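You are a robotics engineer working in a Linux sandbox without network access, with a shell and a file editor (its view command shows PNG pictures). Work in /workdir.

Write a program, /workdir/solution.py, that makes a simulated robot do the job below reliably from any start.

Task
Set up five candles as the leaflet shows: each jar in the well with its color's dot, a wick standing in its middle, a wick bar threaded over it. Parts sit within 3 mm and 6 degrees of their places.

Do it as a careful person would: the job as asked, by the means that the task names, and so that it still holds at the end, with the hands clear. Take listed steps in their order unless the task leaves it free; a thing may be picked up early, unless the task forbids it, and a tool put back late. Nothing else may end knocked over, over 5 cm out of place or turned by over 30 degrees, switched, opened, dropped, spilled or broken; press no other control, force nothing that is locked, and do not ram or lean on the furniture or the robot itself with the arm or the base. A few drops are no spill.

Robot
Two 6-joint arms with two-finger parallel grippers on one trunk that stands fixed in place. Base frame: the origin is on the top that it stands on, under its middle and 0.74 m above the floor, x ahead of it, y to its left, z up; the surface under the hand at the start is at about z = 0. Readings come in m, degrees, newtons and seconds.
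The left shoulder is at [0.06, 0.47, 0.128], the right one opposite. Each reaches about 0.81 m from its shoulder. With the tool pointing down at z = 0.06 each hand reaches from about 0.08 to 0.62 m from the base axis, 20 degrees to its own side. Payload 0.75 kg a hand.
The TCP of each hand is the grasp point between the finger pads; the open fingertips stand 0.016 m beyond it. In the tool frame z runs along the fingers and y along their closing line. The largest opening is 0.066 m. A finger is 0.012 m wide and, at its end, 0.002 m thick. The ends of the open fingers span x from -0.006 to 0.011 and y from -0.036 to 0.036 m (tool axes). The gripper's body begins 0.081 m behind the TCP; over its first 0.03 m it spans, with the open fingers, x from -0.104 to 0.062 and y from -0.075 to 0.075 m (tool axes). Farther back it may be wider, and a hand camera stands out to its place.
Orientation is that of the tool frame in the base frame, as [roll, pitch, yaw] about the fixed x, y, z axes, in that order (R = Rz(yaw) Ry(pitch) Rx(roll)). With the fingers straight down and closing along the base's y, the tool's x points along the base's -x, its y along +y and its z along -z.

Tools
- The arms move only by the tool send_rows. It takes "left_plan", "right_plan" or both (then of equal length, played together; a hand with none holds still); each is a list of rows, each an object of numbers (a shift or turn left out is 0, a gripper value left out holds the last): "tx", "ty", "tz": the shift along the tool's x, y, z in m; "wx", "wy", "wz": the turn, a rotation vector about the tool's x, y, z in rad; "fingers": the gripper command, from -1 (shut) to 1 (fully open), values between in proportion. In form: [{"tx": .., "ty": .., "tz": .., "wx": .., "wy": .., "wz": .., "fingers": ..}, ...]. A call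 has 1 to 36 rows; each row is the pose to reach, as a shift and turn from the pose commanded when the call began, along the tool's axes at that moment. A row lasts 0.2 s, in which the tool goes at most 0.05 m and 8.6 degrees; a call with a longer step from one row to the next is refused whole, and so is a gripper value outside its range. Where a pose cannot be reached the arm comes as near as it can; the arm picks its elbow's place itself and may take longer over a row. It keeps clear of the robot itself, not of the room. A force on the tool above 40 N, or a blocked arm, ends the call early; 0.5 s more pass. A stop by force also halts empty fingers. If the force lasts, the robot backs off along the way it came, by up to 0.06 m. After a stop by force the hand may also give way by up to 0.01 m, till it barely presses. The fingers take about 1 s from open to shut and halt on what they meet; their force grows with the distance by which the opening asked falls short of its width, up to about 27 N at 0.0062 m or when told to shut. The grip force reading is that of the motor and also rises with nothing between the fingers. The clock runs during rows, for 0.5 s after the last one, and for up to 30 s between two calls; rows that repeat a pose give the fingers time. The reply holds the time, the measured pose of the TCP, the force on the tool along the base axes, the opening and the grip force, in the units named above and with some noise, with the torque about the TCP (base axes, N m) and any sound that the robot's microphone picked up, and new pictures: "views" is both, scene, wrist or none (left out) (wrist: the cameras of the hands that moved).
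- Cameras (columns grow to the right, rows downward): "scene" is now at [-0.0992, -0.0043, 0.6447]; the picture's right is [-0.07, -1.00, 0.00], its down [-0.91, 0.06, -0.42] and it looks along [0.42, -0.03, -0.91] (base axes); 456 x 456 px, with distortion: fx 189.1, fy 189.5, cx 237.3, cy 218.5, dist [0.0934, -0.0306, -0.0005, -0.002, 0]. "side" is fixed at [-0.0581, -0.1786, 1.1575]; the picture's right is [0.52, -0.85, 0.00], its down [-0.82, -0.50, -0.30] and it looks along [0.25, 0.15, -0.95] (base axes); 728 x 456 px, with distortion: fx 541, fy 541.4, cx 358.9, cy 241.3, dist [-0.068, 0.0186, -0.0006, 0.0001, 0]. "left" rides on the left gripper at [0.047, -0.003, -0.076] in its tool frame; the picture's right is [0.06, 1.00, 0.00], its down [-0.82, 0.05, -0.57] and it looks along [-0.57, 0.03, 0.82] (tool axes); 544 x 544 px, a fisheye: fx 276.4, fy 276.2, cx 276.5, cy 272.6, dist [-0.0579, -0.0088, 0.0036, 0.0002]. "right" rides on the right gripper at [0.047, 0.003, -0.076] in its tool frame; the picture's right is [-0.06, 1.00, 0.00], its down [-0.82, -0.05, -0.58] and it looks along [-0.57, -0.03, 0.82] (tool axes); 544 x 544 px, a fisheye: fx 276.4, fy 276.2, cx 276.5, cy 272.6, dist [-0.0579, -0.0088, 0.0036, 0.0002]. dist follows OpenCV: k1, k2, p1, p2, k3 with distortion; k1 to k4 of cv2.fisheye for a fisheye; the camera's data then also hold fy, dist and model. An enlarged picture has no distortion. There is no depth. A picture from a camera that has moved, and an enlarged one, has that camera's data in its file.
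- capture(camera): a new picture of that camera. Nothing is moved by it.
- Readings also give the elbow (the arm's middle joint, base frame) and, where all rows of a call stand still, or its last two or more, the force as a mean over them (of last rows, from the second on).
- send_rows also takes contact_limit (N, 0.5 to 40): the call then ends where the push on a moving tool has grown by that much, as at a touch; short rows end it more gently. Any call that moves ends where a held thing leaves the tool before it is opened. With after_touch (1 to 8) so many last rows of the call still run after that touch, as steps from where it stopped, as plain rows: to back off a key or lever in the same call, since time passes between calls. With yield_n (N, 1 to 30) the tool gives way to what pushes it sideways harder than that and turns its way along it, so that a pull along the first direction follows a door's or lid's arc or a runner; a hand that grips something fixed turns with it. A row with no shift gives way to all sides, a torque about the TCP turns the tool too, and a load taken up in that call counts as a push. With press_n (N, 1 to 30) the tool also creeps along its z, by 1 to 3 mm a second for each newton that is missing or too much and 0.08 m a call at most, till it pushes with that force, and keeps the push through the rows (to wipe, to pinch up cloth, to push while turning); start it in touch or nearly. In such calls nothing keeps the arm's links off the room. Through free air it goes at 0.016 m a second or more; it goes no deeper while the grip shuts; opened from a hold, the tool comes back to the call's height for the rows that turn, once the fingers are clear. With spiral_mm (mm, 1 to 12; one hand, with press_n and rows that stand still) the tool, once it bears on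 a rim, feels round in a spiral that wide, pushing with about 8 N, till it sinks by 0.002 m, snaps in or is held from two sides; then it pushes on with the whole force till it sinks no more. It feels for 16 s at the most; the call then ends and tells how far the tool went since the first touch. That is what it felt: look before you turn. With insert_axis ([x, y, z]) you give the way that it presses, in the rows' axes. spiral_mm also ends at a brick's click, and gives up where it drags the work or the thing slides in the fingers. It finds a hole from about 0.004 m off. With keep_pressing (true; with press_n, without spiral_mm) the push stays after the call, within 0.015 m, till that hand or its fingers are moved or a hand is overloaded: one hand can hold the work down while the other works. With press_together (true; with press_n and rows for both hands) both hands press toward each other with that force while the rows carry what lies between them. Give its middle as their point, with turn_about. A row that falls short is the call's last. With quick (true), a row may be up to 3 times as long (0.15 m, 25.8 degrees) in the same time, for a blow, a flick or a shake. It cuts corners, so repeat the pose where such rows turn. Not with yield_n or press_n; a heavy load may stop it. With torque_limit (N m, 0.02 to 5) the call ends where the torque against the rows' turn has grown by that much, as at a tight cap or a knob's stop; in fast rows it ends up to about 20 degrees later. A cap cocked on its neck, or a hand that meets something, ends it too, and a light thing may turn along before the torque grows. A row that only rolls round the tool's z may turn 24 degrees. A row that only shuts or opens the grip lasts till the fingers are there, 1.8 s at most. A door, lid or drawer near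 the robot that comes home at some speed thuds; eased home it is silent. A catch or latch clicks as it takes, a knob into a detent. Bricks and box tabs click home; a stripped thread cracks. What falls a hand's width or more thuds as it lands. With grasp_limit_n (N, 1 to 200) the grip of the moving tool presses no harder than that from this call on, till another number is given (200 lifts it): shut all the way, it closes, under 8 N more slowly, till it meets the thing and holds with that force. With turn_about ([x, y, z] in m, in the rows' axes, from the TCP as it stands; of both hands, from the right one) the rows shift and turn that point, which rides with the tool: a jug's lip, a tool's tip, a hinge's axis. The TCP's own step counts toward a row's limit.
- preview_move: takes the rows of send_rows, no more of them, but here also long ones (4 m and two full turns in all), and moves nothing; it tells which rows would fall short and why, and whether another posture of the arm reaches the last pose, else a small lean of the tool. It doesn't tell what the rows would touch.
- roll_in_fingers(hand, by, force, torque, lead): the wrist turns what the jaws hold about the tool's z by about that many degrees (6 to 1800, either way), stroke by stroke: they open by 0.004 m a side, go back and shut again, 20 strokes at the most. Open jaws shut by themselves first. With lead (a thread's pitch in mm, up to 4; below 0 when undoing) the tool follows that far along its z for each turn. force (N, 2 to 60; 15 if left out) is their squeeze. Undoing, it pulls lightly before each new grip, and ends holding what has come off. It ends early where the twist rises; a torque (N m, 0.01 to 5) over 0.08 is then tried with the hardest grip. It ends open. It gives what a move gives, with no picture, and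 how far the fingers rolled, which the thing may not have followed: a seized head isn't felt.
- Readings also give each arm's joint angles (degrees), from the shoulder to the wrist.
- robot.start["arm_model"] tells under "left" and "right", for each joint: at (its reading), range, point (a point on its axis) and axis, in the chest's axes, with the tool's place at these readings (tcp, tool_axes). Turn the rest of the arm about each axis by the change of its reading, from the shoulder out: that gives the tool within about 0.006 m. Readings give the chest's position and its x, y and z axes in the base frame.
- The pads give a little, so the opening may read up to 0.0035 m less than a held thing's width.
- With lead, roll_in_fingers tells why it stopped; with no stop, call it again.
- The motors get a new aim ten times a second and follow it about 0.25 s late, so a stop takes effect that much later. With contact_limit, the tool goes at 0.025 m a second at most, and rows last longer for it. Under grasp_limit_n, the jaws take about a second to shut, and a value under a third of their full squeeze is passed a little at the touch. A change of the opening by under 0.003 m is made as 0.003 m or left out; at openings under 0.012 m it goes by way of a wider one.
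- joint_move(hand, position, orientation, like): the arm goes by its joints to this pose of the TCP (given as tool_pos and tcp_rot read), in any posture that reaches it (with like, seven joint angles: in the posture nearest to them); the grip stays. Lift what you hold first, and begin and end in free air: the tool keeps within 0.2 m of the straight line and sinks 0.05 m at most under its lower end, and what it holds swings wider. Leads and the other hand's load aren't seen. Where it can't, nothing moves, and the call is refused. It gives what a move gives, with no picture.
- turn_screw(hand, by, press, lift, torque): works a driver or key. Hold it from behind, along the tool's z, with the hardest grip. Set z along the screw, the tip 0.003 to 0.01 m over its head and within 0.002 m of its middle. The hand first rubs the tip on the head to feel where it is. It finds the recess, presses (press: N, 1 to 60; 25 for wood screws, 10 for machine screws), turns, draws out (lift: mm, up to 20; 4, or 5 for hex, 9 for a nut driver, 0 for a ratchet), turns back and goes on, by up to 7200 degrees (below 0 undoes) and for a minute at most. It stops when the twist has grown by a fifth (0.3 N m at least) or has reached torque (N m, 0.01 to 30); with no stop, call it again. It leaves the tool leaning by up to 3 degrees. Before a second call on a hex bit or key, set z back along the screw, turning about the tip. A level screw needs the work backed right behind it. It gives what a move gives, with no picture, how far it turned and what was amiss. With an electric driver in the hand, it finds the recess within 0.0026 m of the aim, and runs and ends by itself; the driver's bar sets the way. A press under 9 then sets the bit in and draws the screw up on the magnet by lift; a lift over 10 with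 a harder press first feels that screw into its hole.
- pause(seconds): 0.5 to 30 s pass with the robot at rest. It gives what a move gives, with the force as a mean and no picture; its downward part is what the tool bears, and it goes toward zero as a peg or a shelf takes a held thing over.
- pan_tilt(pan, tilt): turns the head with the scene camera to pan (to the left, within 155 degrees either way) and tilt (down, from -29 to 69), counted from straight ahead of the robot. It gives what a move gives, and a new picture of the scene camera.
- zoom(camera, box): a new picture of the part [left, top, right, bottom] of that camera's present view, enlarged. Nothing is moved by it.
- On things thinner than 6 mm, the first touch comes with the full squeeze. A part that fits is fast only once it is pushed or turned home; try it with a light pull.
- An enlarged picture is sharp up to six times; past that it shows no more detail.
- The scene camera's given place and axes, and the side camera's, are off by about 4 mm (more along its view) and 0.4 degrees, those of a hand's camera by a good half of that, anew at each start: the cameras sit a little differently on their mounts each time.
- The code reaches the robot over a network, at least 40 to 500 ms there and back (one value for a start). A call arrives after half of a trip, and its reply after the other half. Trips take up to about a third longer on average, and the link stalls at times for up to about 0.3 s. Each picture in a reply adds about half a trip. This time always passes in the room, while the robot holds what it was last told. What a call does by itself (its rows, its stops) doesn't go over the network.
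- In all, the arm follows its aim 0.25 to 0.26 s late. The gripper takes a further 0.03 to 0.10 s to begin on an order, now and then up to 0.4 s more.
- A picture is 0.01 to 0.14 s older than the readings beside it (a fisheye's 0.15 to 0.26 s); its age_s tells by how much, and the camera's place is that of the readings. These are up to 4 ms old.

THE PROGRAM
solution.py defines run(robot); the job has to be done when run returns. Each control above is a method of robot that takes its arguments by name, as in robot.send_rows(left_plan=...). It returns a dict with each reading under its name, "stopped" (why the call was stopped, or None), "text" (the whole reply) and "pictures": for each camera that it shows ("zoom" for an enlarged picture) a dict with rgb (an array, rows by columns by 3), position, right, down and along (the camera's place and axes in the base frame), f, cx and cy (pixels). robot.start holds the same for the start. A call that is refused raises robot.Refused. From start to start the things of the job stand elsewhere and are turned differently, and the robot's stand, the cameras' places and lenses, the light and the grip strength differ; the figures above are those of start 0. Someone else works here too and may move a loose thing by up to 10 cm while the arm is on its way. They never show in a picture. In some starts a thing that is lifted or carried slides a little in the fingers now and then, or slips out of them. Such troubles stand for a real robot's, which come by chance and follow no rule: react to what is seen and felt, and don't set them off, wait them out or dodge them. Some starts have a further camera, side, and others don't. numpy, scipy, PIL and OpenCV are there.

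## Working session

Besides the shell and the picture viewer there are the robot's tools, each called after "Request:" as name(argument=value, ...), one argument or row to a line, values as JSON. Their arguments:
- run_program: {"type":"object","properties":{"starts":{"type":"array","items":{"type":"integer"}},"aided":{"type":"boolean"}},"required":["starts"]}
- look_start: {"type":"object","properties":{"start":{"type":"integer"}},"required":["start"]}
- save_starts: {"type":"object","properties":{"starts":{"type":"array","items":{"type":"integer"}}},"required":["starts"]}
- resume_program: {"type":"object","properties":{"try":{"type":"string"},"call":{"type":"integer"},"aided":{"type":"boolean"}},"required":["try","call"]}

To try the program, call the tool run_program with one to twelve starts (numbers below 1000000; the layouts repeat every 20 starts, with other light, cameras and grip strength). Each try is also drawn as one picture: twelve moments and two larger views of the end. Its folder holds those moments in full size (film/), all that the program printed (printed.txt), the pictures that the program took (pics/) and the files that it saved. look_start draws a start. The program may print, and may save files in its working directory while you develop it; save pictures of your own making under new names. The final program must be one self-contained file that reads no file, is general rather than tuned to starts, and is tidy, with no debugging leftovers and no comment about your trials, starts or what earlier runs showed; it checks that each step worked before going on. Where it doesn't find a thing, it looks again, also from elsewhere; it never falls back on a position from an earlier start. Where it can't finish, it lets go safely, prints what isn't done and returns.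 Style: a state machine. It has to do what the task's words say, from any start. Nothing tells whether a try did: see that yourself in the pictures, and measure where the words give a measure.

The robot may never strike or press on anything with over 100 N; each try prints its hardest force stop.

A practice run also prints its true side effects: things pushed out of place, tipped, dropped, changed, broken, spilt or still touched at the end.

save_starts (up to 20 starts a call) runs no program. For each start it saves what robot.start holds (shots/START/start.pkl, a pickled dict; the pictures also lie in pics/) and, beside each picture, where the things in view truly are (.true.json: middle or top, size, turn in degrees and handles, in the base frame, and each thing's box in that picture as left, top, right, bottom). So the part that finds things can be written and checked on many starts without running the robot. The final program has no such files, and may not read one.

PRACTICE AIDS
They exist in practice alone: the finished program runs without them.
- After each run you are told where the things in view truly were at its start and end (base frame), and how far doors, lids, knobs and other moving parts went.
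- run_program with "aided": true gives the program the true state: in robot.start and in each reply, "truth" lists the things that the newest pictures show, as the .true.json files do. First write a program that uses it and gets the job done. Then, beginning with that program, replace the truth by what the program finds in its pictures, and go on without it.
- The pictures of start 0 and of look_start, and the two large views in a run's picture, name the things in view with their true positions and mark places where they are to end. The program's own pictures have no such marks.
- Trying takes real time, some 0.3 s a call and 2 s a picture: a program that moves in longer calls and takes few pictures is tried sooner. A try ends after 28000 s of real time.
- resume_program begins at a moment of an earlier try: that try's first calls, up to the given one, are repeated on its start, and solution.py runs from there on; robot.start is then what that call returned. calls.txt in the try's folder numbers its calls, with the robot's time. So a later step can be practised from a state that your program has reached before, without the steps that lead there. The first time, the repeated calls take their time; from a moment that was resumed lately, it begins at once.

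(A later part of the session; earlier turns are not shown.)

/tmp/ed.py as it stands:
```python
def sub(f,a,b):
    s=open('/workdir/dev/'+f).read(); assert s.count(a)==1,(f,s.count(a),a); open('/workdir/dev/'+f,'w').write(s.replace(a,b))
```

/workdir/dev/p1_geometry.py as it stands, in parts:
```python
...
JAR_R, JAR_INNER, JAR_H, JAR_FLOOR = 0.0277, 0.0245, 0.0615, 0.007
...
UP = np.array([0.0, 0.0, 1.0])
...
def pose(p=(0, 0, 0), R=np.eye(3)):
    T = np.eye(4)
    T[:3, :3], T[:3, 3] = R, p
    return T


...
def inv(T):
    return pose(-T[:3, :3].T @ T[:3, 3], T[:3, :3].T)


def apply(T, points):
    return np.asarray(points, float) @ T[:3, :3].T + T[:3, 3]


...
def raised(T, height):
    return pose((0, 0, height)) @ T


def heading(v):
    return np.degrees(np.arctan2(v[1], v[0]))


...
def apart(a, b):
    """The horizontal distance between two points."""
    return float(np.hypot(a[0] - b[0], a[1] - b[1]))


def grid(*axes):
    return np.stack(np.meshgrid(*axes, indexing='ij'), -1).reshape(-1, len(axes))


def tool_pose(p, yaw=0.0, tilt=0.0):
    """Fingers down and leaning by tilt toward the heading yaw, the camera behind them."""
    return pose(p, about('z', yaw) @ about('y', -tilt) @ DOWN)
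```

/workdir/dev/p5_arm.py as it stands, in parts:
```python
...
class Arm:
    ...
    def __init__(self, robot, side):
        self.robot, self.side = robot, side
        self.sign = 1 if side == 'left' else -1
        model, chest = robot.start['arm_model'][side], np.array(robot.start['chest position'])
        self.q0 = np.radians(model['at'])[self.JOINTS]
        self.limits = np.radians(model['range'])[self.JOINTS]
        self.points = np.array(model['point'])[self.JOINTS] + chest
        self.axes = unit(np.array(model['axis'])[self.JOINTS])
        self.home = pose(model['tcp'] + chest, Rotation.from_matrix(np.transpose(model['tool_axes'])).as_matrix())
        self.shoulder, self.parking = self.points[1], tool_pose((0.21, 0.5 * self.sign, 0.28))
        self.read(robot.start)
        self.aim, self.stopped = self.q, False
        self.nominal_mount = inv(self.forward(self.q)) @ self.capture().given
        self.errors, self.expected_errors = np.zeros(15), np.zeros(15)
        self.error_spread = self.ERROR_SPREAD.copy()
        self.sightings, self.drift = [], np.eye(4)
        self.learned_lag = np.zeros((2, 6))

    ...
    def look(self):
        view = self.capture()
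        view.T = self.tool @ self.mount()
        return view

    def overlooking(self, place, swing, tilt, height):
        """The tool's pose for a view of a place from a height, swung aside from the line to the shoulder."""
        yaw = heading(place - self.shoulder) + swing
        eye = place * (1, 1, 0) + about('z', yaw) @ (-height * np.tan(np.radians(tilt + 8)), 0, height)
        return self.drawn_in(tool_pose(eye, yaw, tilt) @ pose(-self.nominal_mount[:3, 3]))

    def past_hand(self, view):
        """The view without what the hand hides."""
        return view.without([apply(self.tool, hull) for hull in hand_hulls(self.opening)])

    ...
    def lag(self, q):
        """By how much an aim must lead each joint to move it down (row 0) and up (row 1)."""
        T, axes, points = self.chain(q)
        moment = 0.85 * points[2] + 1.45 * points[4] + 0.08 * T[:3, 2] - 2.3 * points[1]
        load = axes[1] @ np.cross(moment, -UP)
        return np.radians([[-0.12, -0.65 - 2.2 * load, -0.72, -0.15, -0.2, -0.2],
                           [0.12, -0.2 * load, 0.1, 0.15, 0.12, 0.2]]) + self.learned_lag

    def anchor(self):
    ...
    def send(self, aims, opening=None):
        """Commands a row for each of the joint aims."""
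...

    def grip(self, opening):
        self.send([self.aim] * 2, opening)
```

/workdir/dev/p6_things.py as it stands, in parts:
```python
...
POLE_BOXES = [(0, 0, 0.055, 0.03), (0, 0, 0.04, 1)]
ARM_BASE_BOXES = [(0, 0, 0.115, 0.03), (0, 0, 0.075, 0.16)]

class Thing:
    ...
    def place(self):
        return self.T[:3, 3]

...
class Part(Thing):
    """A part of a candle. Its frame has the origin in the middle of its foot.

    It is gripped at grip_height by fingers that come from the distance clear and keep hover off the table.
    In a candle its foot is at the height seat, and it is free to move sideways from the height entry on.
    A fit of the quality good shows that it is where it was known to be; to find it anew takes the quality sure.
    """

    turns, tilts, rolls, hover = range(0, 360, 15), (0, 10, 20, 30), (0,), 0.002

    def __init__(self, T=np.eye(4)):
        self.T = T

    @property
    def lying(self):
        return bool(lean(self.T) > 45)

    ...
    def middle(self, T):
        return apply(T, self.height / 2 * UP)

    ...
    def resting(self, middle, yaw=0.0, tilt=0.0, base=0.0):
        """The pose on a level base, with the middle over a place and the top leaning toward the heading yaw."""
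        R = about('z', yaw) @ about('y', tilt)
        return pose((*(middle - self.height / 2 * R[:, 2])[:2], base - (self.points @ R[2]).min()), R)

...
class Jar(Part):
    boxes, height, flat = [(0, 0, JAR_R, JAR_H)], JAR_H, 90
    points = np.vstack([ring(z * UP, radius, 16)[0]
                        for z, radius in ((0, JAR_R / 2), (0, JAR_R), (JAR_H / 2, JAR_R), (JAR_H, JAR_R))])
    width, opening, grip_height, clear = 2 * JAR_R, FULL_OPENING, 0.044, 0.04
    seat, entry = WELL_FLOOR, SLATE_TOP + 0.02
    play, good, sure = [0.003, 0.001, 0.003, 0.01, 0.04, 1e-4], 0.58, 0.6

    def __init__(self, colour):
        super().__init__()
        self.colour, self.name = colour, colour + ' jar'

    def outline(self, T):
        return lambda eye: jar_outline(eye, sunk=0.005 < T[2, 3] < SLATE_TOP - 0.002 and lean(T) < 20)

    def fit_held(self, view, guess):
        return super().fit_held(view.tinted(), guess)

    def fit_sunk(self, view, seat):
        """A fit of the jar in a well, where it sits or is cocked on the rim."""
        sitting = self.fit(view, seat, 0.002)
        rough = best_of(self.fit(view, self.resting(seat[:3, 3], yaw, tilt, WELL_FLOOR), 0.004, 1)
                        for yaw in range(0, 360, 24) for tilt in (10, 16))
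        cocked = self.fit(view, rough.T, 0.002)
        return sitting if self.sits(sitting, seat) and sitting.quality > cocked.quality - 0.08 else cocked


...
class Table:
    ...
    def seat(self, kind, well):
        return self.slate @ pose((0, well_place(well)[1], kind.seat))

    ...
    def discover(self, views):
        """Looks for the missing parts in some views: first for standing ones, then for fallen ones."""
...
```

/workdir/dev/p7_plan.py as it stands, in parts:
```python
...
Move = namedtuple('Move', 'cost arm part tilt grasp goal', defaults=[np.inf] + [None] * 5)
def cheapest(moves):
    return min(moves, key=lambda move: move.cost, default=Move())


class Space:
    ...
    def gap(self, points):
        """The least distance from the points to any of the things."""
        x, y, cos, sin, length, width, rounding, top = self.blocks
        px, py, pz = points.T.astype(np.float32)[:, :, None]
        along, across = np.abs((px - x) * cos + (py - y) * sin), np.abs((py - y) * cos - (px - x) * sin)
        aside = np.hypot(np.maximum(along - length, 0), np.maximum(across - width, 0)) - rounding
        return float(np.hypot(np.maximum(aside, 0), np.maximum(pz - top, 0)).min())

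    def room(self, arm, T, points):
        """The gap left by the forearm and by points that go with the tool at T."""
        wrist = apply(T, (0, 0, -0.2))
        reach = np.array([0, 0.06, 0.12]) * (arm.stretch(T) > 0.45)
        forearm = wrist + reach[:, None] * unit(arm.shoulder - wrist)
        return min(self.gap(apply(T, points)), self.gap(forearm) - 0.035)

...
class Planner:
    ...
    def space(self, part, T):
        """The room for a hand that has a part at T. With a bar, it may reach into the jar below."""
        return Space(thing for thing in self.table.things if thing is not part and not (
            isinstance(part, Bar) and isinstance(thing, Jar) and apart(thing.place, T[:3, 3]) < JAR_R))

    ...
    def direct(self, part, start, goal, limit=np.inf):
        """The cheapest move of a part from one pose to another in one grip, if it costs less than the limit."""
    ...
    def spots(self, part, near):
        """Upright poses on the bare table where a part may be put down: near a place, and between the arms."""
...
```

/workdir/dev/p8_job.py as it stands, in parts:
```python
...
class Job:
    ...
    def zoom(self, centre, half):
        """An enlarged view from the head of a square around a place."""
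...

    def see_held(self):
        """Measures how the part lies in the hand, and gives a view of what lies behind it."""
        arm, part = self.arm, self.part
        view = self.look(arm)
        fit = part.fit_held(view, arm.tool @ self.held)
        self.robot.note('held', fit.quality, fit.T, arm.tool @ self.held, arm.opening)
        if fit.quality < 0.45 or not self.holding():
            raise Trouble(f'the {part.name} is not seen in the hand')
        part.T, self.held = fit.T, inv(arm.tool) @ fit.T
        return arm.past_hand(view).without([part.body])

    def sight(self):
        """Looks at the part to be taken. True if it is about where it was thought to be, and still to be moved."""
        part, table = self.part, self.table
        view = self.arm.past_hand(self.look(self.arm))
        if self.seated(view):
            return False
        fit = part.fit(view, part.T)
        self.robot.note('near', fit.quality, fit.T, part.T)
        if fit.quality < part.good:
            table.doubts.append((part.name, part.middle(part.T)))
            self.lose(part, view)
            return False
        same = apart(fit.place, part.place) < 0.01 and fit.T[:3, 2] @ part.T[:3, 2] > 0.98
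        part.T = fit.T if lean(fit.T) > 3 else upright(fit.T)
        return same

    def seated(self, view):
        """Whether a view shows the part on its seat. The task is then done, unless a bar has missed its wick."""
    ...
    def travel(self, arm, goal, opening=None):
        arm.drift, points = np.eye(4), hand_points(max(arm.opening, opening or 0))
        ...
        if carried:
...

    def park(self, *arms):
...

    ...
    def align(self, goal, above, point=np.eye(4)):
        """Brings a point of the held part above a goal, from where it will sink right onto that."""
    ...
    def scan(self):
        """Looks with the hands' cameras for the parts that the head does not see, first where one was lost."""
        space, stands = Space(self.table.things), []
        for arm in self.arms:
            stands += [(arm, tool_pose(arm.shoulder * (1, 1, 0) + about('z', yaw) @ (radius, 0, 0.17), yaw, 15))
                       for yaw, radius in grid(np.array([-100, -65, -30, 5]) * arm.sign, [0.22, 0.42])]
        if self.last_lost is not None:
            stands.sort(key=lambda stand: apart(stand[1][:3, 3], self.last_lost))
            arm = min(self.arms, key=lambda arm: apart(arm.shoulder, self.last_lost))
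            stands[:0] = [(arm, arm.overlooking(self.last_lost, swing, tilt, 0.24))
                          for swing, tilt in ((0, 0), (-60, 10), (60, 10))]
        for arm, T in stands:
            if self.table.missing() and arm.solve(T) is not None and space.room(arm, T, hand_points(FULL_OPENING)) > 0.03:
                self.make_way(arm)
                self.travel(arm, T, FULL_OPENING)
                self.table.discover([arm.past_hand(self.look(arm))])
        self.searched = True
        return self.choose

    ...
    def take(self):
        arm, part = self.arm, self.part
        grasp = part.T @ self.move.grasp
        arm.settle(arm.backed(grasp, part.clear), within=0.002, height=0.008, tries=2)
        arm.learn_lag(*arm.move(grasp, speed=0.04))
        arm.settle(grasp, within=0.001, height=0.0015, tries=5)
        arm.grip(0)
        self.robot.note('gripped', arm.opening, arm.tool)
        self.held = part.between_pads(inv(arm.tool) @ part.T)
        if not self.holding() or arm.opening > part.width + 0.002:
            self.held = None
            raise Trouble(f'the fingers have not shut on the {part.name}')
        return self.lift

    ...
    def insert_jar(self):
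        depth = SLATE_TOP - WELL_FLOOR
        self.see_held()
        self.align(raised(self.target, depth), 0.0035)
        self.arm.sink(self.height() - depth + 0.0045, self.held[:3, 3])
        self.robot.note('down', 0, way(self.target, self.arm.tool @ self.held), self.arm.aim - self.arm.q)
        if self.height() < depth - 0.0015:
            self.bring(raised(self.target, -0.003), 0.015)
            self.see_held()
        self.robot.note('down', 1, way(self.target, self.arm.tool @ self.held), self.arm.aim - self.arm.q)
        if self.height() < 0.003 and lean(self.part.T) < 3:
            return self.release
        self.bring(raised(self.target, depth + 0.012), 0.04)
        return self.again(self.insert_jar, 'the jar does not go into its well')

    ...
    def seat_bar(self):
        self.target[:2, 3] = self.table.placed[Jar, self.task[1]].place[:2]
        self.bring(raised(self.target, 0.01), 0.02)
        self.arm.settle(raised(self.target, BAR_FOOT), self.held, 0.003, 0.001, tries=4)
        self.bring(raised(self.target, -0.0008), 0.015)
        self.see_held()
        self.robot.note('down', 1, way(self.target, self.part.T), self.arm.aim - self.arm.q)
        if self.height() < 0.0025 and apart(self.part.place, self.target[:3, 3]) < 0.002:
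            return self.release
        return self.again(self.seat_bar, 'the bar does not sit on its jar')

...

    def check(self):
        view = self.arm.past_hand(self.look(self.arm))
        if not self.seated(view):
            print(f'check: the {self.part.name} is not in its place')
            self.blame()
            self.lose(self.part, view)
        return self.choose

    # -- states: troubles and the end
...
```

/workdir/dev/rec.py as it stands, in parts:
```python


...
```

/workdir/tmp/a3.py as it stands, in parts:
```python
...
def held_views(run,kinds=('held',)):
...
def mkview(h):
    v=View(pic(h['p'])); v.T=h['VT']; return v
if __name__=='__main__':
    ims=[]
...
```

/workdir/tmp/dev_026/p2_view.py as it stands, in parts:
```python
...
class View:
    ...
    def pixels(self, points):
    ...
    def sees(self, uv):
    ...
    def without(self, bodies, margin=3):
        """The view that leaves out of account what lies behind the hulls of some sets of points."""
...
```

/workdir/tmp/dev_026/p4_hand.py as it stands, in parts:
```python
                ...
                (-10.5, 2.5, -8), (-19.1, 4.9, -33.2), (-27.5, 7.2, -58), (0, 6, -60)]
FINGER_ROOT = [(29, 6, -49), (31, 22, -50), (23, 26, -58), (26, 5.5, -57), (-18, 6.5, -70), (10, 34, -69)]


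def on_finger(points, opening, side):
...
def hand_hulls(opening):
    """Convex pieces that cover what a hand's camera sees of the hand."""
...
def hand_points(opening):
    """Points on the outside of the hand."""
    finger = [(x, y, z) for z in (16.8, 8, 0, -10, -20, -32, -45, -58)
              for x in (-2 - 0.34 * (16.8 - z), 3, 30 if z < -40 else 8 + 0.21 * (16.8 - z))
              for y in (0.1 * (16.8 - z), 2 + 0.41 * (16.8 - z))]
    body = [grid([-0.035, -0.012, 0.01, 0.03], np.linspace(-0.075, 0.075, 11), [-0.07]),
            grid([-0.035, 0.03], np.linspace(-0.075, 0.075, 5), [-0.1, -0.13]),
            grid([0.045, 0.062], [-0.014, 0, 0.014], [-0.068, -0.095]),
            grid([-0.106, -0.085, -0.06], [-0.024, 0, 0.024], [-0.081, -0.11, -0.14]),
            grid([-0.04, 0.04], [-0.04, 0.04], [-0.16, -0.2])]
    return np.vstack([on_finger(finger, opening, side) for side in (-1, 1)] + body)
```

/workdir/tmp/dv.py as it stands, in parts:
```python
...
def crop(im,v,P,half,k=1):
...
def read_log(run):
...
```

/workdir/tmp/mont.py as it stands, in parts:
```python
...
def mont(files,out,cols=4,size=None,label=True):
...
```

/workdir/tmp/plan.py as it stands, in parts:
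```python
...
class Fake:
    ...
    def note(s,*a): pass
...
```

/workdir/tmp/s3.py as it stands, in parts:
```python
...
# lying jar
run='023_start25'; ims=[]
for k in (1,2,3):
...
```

```bash
cd /workdir/tmp; python3 show.py 028_start48 205 275 plan,held,near,lose,state,check,gripped | cut -c1-150; python3 tr.py 028_start48 205 275 'purple candle' | grep png | cut -c1-120
```

```text
208 gripped 55.1
208 state ('lift', 'purple jar', 'left', 4)
210 held p241 q0.91 [-0.1 -0.2 0.3][0.1 0.3 -0.0] lean0.2 open55.1
210 state ('carry', 'purple jar', 'left', 4)
212 STOP stopped in row 9 (left hand): the held thing left the tool; the commanded pose is now the measured one
212 state ('recover', 'purple jar', 'left', 4)
212 lose p242 purple jar [158.7 135.5 42.3] lean0.5 yaw-32 -> bar[317.7 -44.5 -0.3] lean0.0 yaw3 missing1
215 state ('survey', 'purple jar', 'left', 4)
220 state ('calibrate', 'purple jar', 'left', 4)
220 state ('scan', 'purple jar', 'left', 4)
220 state ('choose', 'purple jar', 'left', 4)
221 plan purple jar left cost5.4 tilt35 at[-26 235 31] goal[420 -80 0]
221 state ('approach', 'purple jar', 'left', 4)
225 near p256 q0.71 [0.6 -1.9 2.9][-0.4 0.3 0.5] lean89.1
227 near p258 q0.70 [-0.6 0.1 0.7][0.3 -0.2 -0.5] lean89.5
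227 state ('take', 'purple jar', 'left', 4)
233 gripped 53.7
233 state ('lift', 'purple jar', 'left', 4)
235 held p267 q0.69 [0.3 -0.1 0.7][1.9 -1.4 -0.2] lean91.6 open53.7
235 state ('carry', 'purple jar', 'left', 4)
240 state ('put_down', 'purple jar', 'left', 4)
241 held p273 q0.80 [-0.3 0.0 0.2][-0.6 -0.5 -0.0] lean0.4 open53.7
246 state ('choose', 'purple jar', 'left', 4)
247 plan purple jar right cost0.3 tilt10 at[420 -79 52] goal[219 -262 9]
247 state ('approach', 'purple jar', 'right', 4)
254 near p287 q0.92 [1.6 -2.4 -0.0][0.5 0.6 -0.0] lean0.7
256 near p289 q0.90 [0.4 -0.3 -0.1][0.3 0.4 -0.0] lean0.5
256 state ('take', 'purple jar', 'right', 4)
263 gripped 53.7
263 state ('lift', 'purple jar', 'right', 4)
265 held p299 q0.84 [-0.8 0.1 -0.0][0.3 0.4 -0.0] lean0.4 open53.7
265 state ('carry', 'purple jar', 'right', 4)
267 state ('insert_jar', 'purple jar', 'right', 4)
268 held p302 q0.82 [0.0 -0.1 0.0][-0.1 -0.0 -0.0] lean0.4 open53.7
271 held p305 q0.82 [-0.1 0.0 0.0][0.0 0.1 0.0] lean0.1 open53.7
274 held p308 q0.85 [-0.1 -0.3 0.1][-0.4 0.2 -0.0] lean0.4 open53.7
274 state ('release', 'purple jar', 'right', 4)
      210 ['s/241_left.png'] [([0.224, 0.234, 0.051], 0, 158.0)]
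      211 ['/242_scene.png'] [([0.225, 0.233, 0.051], 0, 158.0)]
      218 ['s/249_zoom.png'] [([-0.022, 0.248, 0.028], 90, -38.0)]
      235 ['s/267_left.png'] [([-0.022, 0.247, 0.046], 91, -36.0)]
      241 ['s/273_left.png'] [([0.412, -0.082, 0.047], 1, -56.0)]
      247 ['/280_scene.png'] [([0.414, -0.084, 0.031], 0, -56.0)]
      265 ['/299_right.png'] [([0.413, -0.084, 0.049], 0, -56.0)]
      268 ['/302_right.png'] [([0.21, -0.263, 0.069], 0, -44.0)]
      271 ['/305_right.png'] [([0.212, -0.263, 0.053], 0, -44.0)]
      274 ['/308_right.png'] [([0.21, -0.263, 0.039], 0, -44.0)]
```

```bash
cd /workdir/tmp; cat > b14.py <<'EOF'
from a3 import *
def lying_views():
    out=[]
    for name,lo,hi in (('028_start48',215,236),('023_start25',215,330)):
        log=read_log(name); T=None
        for h in held_views(name,('view',)):
            t=[t for t in h['truth'] or [] if t['name'].startswith('purple c') and t['tilt']>60]
            if t: T=t[0]
            if lo<=h['call']<=hi and (t or T and name=='028_start48'):
                v=mkview(h)
                if h['mount'] is not None and h['state']!='lift': v=v.without([apply(v.T@inv(h['mount']),hull) for hull in hand_hulls(h['opening'])])
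                if v.sees(v.pixels(np.array([T['centre']])))[0]: out.append((name,h['call'],v,T))
    return out
if __name__=='__main__':
    ims=[]
    for name,c,v,t in lying_views():
        P=np.array(t['centre']); px=np.linalg.norm(v.pixels(P+v.T[:3,0]*0.06)-v.pixels(P)); k=160/px
        im=cv2.resize(bgr(v),None,fx=k,fy=k,interpolation=cv2.INTER_CUBIC); im=crop(im,v,P,160,k).copy(); cv2.putText(im,f'{name[-2:]} {c}',(5,20),0,.6,(0,0,0),2); ims.append(im); print(name,c,t['centre'],t['yaw'],v.T[:3,3])
    mont(ims[:12],'a.png',4,320)
EOF
python3 b14.py
```

```text
028_start48 218 [-0.022, 0.248, 0.028] -38.0 [-0.09 -0.01  0.65]
028_start48 225 [-0.022, 0.248, 0.028] -38.0 [-0.06  0.2   0.18]
028_start48 227 [-0.022, 0.248, 0.028] -38.0 [-0.04  0.21  0.15]
028_start48 235 [-0.022, 0.247, 0.046] -36.0 [-0.03  0.23  0.14]
023_start25 226 [0.317, -0.021, 0.028] -136.0 [ 0.3  -0.07  0.21]
023_start25 227 [0.317, -0.021, 0.028] -136.0 [ 0.3  -0.07  0.21]
023_start25 238 [0.317, -0.021, 0.028] -136.0 [ 0.3  -0.07  0.21]
023_start25 240 [0.317, -0.021, 0.028] -136.0 [ 0.32 -0.07  0.21]
023_start25 242 [0.317, -0.021, 0.028] -136.0 [ 0.33 -0.06  0.17]
023_start25 252 [0.325, -0.019, 0.028] -139.0 [ 0.31 -0.06  0.14]
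023_start25 263 [0.32, -0.023, 0.028] -139.0 [ 0.3  -0.07  0.2 ]
023_start25 264 [0.32, -0.023, 0.028] -139.0 [ 0.3  -0.07  0.2 ]
023_start25 275 [0.32, -0.023, 0.028] -139.0 [ 0.3  -0.07  0.2 ]
023_start25 276 [0.32, -0.023, 0.028] -139.0 [ 0.3  -0.07  0.2 ]
023_start25 287 [0.32, -0.023, 0.028] -139.0 [ 0.3  -0.07  0.2 ]
023_start25 288 [0.32, -0.023, 0.028] -139.0 [ 0.3  -0.07  0.2 ]
023_start25 299 [0.32, -0.023, 0.028] -139.0 [ 0.31 -0.06  0.2 ]
023_start25 300 [0.32, -0.023, 0.028] -139.0 [ 0.31 -0.06  0.2 ]
023_start25 311 [0.32, -0.023, 0.028] -139.0 [ 0.3  -0.07  0.2 ]
023_start25 313 [0.32, -0.023, 0.028] -139.0 [ 0.33 -0.07  0.2 ]
```

View /workdir/tmp/a.png

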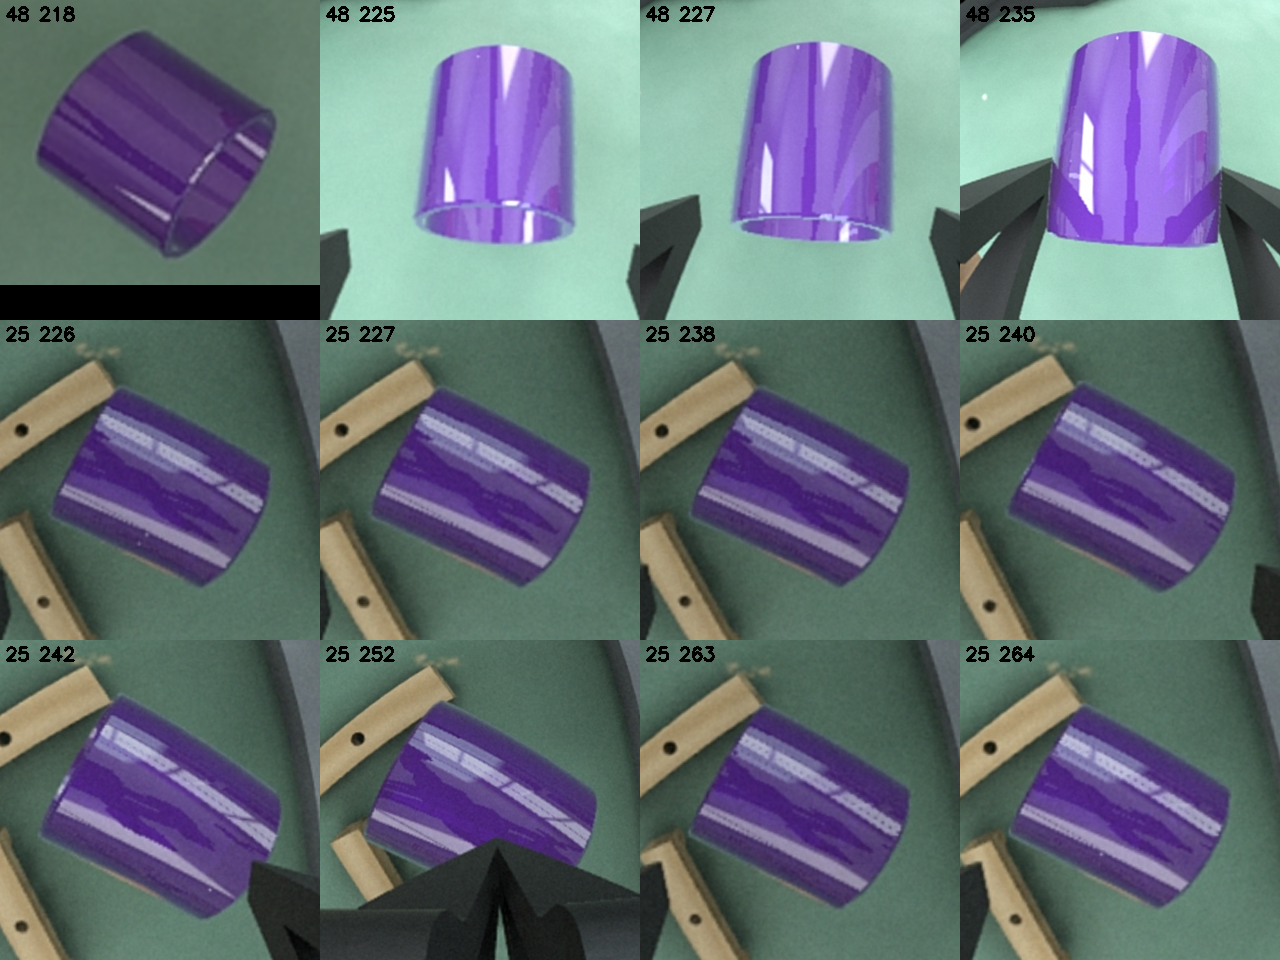

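```bash
cat > /tmp/e3.py <<'EOF'
from ed import sub
f='p4_hand.py'
sub(f,'''(10, 34, -69)]
''','''(10, 34, -69)]
RAIL = grid([-0.035, -0.012, 0.01, 0.03], np.linspace(-0.075, 0.075, 11), [-0.07])
''')
sub(f,'''    body = [grid([-0.035, -0.012, 0.01, 0.03], np.linspace(-0.075, 0.075, 11), [-0.07]),
            grid([-0.035, 0.03]''','''    body = [RAIL, grid([-0.035, 0.03]''')
f='p7_plan.py'
sub(f,'''        """The gap left by the forearm and by points that go with the tool at T."""
        wrist = apply(T, (0, 0, -0.2))
''','''        """The gap left by the forearm and by points that go with the tool at T, and by the hand to its own arm."""
        wrist, rail = apply(T, (0, 0, -0.2)), apply(T, RAIL) - arm.shoulder
        rail[:, 2] = np.maximum(rail[:, 2] - 0.03, 0)
''')
sub(f,"self.gap(forearm) - 0.035)","self.gap(forearm) - 0.035, np.linalg.norm(rail, axis=1).min() - 0.095)")
f='p6_things.py'
sub(f,"(0, 0, 0.075, 0.16)]","(0, 0, 0.075, 0.08), (0, 0, 0.065, 0.16)]")
sub(f,"    turns, tilts, rolls, hover = range(0, 360, 15), (0, 10, 20, 30), (0,), 0.002","    turns, tilts, rolls, hover, heavy = range(0, 360, 15), (0, 10, 20, 30), (0,), 0.002, False")
sub(f,"    boxes, height, flat = [(0, 0, JAR_R, JAR_H)], JAR_H, 90","    boxes, height, flat, heavy = [(0, 0, JAR_R, JAR_H)], JAR_H, 90, True")
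f='p5_arm.py'
sub(f,"self.aim, self.stopped = self.q, False\n        self.nominal","self.aim, self.stopped, self.laden = self.q, False, False\n        self.nominal")
sub(f,'''        return np.radians([[-0.12, -0.65 - 2.2 * load, -0.72, -0.15, -0.2, -0.2],
                           [0.12, -0.2 * load, 0.1, 0.15, 0.12, 0.2]]) + self.learned_lag
''','''        sag = 0.45 * apart(T[:3, 3], self.shoulder) * self.laden
        return np.radians([[-0.12, -0.65 - 2.2 * load - sag, -0.72, -0.15, -0.2, -0.2],
                           [0.12, 0.28 - 0.62 * load - sag, 0.1, 0.15, 0.12, 0.2]]) + self.learned_lag
''')
sub(f,'''    def grip(self, opening):
        self.send([self.aim] * 2, opening)
''','''    def grip(self, opening, heavy=False):
        self.laden = heavy
        self.send([self.aim] * 2, opening)
''')
f='p8_job.py'
sub(f,"arm.grip(0)","arm.grip(0, part.heavy)")
sub(f,"self.align(raised(self.target, depth), 0.0035)","self.align(raised(self.target, depth + 0.0015), 0.0025)")
sub(f,'''        self.target[:2, 3] = self.table.placed[Jar, self.task[1]].place[:2]
''','''        self.target[:2, 3] = (self.table.placed[Jar, self.task[1]].place + self.table.seat(*self.task)[:3, 3])[:2] / 2
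''')
sub(f,"apart(self.part.place, self.target[:3, 3]) < 0.002:","apart(self.part.place, self.target[:3, 3]) < 0.0016:")
sub(f,'''    def check(self):
        view = self.arm.past_hand(self.look(self.arm))
        if not self.seated(view):
''','''    def check(self):
        """Looks at the part from where the hand is and, if that leaves doubt, from above."""
        if self.seated(self.glance(self.arm)):
            return self.choose
        self.travel(self.arm, self.arm.overlooking(self.part.place, 0, 0, 0.23))
        view = self.glance(self.arm)
        if not self.seated(view):
''')
sub(f,'''    def see_held(self):''','''    def glance(self, arm):
        return arm.past_hand(self.look(arm))

    def see_held(self):''')
sub(f,"view = self.arm.past_hand(self.look(self.arm))\n        if self.seated","view = self.glance(self.arm)\n        if self.seated")
sub(f,"self.table.discover([arm.past_hand(self.look(arm))])","self.table.discover([self.glance(arm)])")
EOF
cd /tmp; python3 e3.py; cd /workdir/dev; cat > x_lay.py <<'EOF'


class Lay(Job):
    todo, laid = None, None

    def choose(self):
        table, planner = self.table, self.planner
        if self.todo is None:
            self.todo = [part for part in table.loose if isinstance(part, Jar)]
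        if self.laid:
            jar, self.laid = self.laid, None
            mid = jar.middle(jar.T)
            for end in (1, -1):
                for back, height in ((0.09, 0.16), (0.06, 0.12)):
                    eye = mid * (1, 1, 0) + end * back * jar.T[:3, 2] + height * UP
                    T = tool_pose(eye, heading(self.move_yaw), 0) @ pose(-self.arm.nominal_mount[:3, 3])
                    T = raised(T, 0.05)
                    try:
                        self.travel(self.arm, T)
                        self.look(self.arm)
                        self.robot.note('lying', jar.name, jar.T, end)
                    except Trouble as t:
                        print('view', t)
        while self.todo:
            jar = self.todo.pop()
            jar.tilts = (55, 45, 70)
            best = Move()
            for spot in planner.spots(jar, jar.place):
                for arm in self.arms:
                    for turn_ in (0, 40, -40):
                        goal = jar.resting(spot[:3, 3], heading(arm.shoulder - spot[:3, 3]) + turn_, 90)
                        if planner.space(jar, goal).gap(apply(goal, jar.points)) > 0.03:
                            best = cheapest([best, planner.direct(jar, jar.T, goal, best.cost)])
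            if best.arm:
                self.move, self.arm, self.part, self.task, self.laid = best, best.arm, jar, (Bar, 0), jar
                self.move_yaw = -best.goal[:3, 2]
                return self.approach
        self.park(*self.arms)
        for y in (0.2, -0.1, -0.42):
            self.zoom((0.29, y, 0), 0.27)
        return None


def run(robot):
    Lay(robot).run()
EOF
cd ..; sh dev/build.sh x_lay.py
```

```text
(no output)
```

Request:
run_program(
  starts=[46,49],
  aided=true,
)

```text
start 46: the program ran to its end; ended at 434 s after 193 calls; force stops 0; side effects: none; picture: runs/030_start46/film.png
truly, at the start (base frame, m): red candle jar middle [0.254, -0.541, 0.031], turned -176.0 degrees; waxed wick middle [0.395, -0.152, 0.051], turned -104.0 degrees; wick bar middle [0.363, 0.051, 0.008], turned -26.0 degrees; yellow candle jar middle [0.346, -0.533, 0.031], turned -10.0 degrees; waxed wick middle [0.386, -0.19, 0.051], turned -104.0 degrees; wick bar middle [0.496, 0.117, 0.008], turned 126.0 degrees; green candle jar middle [0.28, 0.219, 0.031], turned -13.0 degrees; waxed wick middle [0.376, -0.229, 0.051], turned -104.0 degrees; wick bar middle [0.368, 0.188, 0.008], turned 123.0 degrees; blue candle jar middle [0.472, 0.273, 0.031], turned -18.0 degrees; waxed wick middle [0.367, -0.268, 0.051], turned -104.0 degrees; wick bar middle [0.457, -0.071, 0.008], turned -84.0 degrees; purple candle jar middle [0.36, 0.391, 0.031], turned -167.0 degrees; waxed wick middle [0.358, -0.307, 0.051], turned -104.0 degrees; wick bar middle [0.374, -0.091, 0.008], turned 8.0 degrees; pouring slate middle [0.254, -0.1, 0.009], turned -90.0 degrees
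truly, at the end (base frame, m): red candle jar middle [0.129, -0.065, 0.028], turned -34.0 degrees; waxed wick middle [0.395, -0.152, 0.051], turned -104.0 degrees; wick bar middle [0.363, 0.051, 0.008], turned -26.0 degrees; yellow candle jar middle [0.101, -0.182, 0.028], turned 143.0 degrees; waxed wick middle [0.386, -0.19, 0.051], turned -104.0 degrees; wick bar middle [0.496, 0.117, 0.008], turned 126.0 degrees; green candle jar middle [0.246, 0.257, 0.028], turned 26.0 degrees; waxed wick middle [0.376, -0.229, 0.051], turned -104.0 degrees; wick bar middle [0.368, 0.188, 0.008], turned 123.0 degrees; blue candle jar middle [0.426, 0.256, 0.028], turned -166.0 degrees; waxed wick middle [0.367, -0.268, 0.051], turned -104.0 degrees; wick bar middle [0.457, -0.071, 0.008], turned -84.0 degrees; purple candle jar middle [0.143, 0.157, 0.028], turned 33.0 degrees; waxed wick middle [0.358, -0.307, 0.051], turned -104.0 degrees; wick bar middle [0.374, -0.091, 0.008], turned 8.0 degrees; red mosaic tile middle [0.257, 0.5, 0.008], turned -65.0 degrees
Not done, counted from the left: jar 1, jar 2, jar 3, jar 4, jar 5, wick 1, wick 2, wick 3, wick 4, wick 5, bar 1, bar 2, bar 3, bar 4, bar 5

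start 49: the program ran to its end; ended at 346 s after 163 calls; force stops 0; side effects: none; picture: runs/030_start49/film.png
truly, at the start (base frame, m): red candle jar middle [0.271, -0.512, 0.031], turned -11.0 degrees; waxed wick middle [0.312, -0.134, 0.051], turned -95.0 degrees; wick bar middle [0.44, -0.062, 0.008], turned 23.0 degrees; yellow candle jar middle [0.298, -0.392, 0.031], turned 129.0 degrees; waxed wick middle [0.309, -0.174, 0.051], turned -95.0 degrees; wick bar middle [0.342, 0.14, 0.008], turned -146.0 degrees; green candle jar middle [0.126, 0.272, 0.031], turned -57.0 degrees; waxed wick middle [0.305, -0.214, 0.051], turned -95.0 degrees; wick bar middle [0.484, 0.032, 0.008], turned -116.0 degrees; blue candle jar middle [0.366, 0.24, 0.031], turned 124.0 degrees; waxed wick middle [0.302, -0.254, 0.051], turned -95.0 degrees; wick bar middle [0.315, 0.029, 0.008], turned 171.0 degrees; purple candle jar middle [0.316, 0.392, 0.031], turned -170.0 degrees; waxed wick middle [0.299, -0.294, 0.051], turned -95.0 degrees; wick bar middle [0.322, -0.068, 0.008], turned -158.0 degrees; wick holder middle [0.305, -0.214, 0.006], turned -95.0 degrees
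truly, at the end (base frame, m): red candle jar middle [0.271, -0.512, 0.031], turned -11.0 degrees; waxed wick middle [0.312, -0.134, 0.051], turned -95.0 degrees; wick bar middle [0.44, -0.062, 0.008], turned 23.0 degrees; yellow candle jar middle [0.204, -0.34, 0.028], turned -170.0 degrees; waxed wick middle [0.309, -0.174, 0.051], turned -95.0 degrees; wick bar middle [0.342, 0.14, 0.008], turned -146.0 degrees; green candle jar middle [0.1, 0.214, 0.028], turned -143.0 degrees; waxed wick middle [0.305, -0.214, 0.051], turned -95.0 degrees; wick bar middle [0.484, 0.032, 0.008], turned -116.0 degrees; blue candle jar middle [0.298, 0.213, 0.028], turned 17.0 degrees; waxed wick middle [0.302, -0.254, 0.051], turned -95.0 degrees; wick bar middle [0.315, 0.029, 0.008], turned 171.0 degrees; purple candle jar middle [0.259, 0.399, 0.028], turned 168.0 degrees; waxed wick middle [0.299, -0.294, 0.051], turned -95.0 degrees; wick bar middle [0.322, -0.068, 0.008], turned -158.0 degrees; red mosaic tile middle [0.207, 0.55, 0.008], turned -65.0 degrees
Not done, counted from the left: jar 1, jar 2, jar 3, jar 4, jar 5, wick 1, wick 2, wick 3, wick 4, wick 5, bar 1, bar 2, bar 3, bar 4, bar 5
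```

```bash
cd /workdir; ls; ls dev tmp; wc -l dev/*.py; cat dev/build.sh; ls runs | tail -30
```

```text
__pycache__
dev
pics
runs
shots
solution.py
start0
tmp
dev:
arm0.py
base.py
build.sh
g.py
kin.py
p1_geometry.py
p2_view.py
p3_parts.py
p4_hand.py
p5_arm.py
p6_things.py
p7_plan.py
p8_job.py
rec.py
v0.py
x_exp.py
x_lay.py
x_near.py
x_ramp.py

tmp:
a.png
a1.py
a10.py
a11.py
a12.py
a13.py
a14.py
a15.py
a16.py
a17.py
a18.py
a19.py
a2.py
a20.py
a21.py
a22.py
a23.py
a24.py
a25.py
a26.py
a27.py
a28.py
a29.py
a3.py
a30.py
a31.py
a4.py
a5.py
a6.py
a7.py
a8.py
a9.py
acc.pkl
b.png
b1.py
b10.py
b11.py
b12.py
b13.py
b14.py
b2.py
b3.py
b4.py
b5.py
b6.py
b7.py
b8.py
b9.py
dev_023
dev_026
ds.py
dv.py
jl.py
m1.py
m10.py
m11.py
m2.py
m3.py
m4.py
m5.py
m6.py
m7.py
m8.py
m9.py
mont.py
p1.txt
p2.txt
plan.py
plan2.py
plot.py
pnp.pkl
res.py
s1.py
s2.py
s3.py
s4.py
sc0.png
sc1.png
sc2.png
sc3.png
show.py
t1.py
t10.py
t11.py
t12.py
t13.py
t14.py
t15.py
t2.py
t3.py
t4.py
t5.py
t6.py
t7.py
t8.py
t9.py
tr.py
truth.py
util.py
    58 dev/arm0.py
    49 dev/base.py
    27 dev/g.py
    57 dev/kin.py
   120 dev/p1_geometry.py
   233 dev/p2_view.py
   160 dev/p3_parts.py
    38 dev/p4_hand.py
   279 dev/p5_arm.py
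   312 dev/p6_things.py
   174 dev/p7_plan.py
   489 dev/p8_job.py
    22 dev/rec.py
   124 dev/v0.py
    51 dev/x_exp.py
    45 dev/x_lay.py
    24 dev/x_near.py
    27 dev/x_ramp.py
  2289 total
#!/bin/sh
cd /workdir/dev; cat p[1-9]_*.py $1 rec.py > ../solution.py; python3 -m py_compile ../solution.py
024_start32
024_start33
025_start30
026_start31
026_start32
026_start33
026_start34
026_start35
026_start36
026_start37
026_start38
026_start39
026_start40
026_start43
026_start44
027_start36
028_start20
028_start23
028_start33
028_start39
028_start41
028_start42
028_start45
028_start46
028_start47
028_start48
028_start49
029_start20
030_start46
030_start49
```

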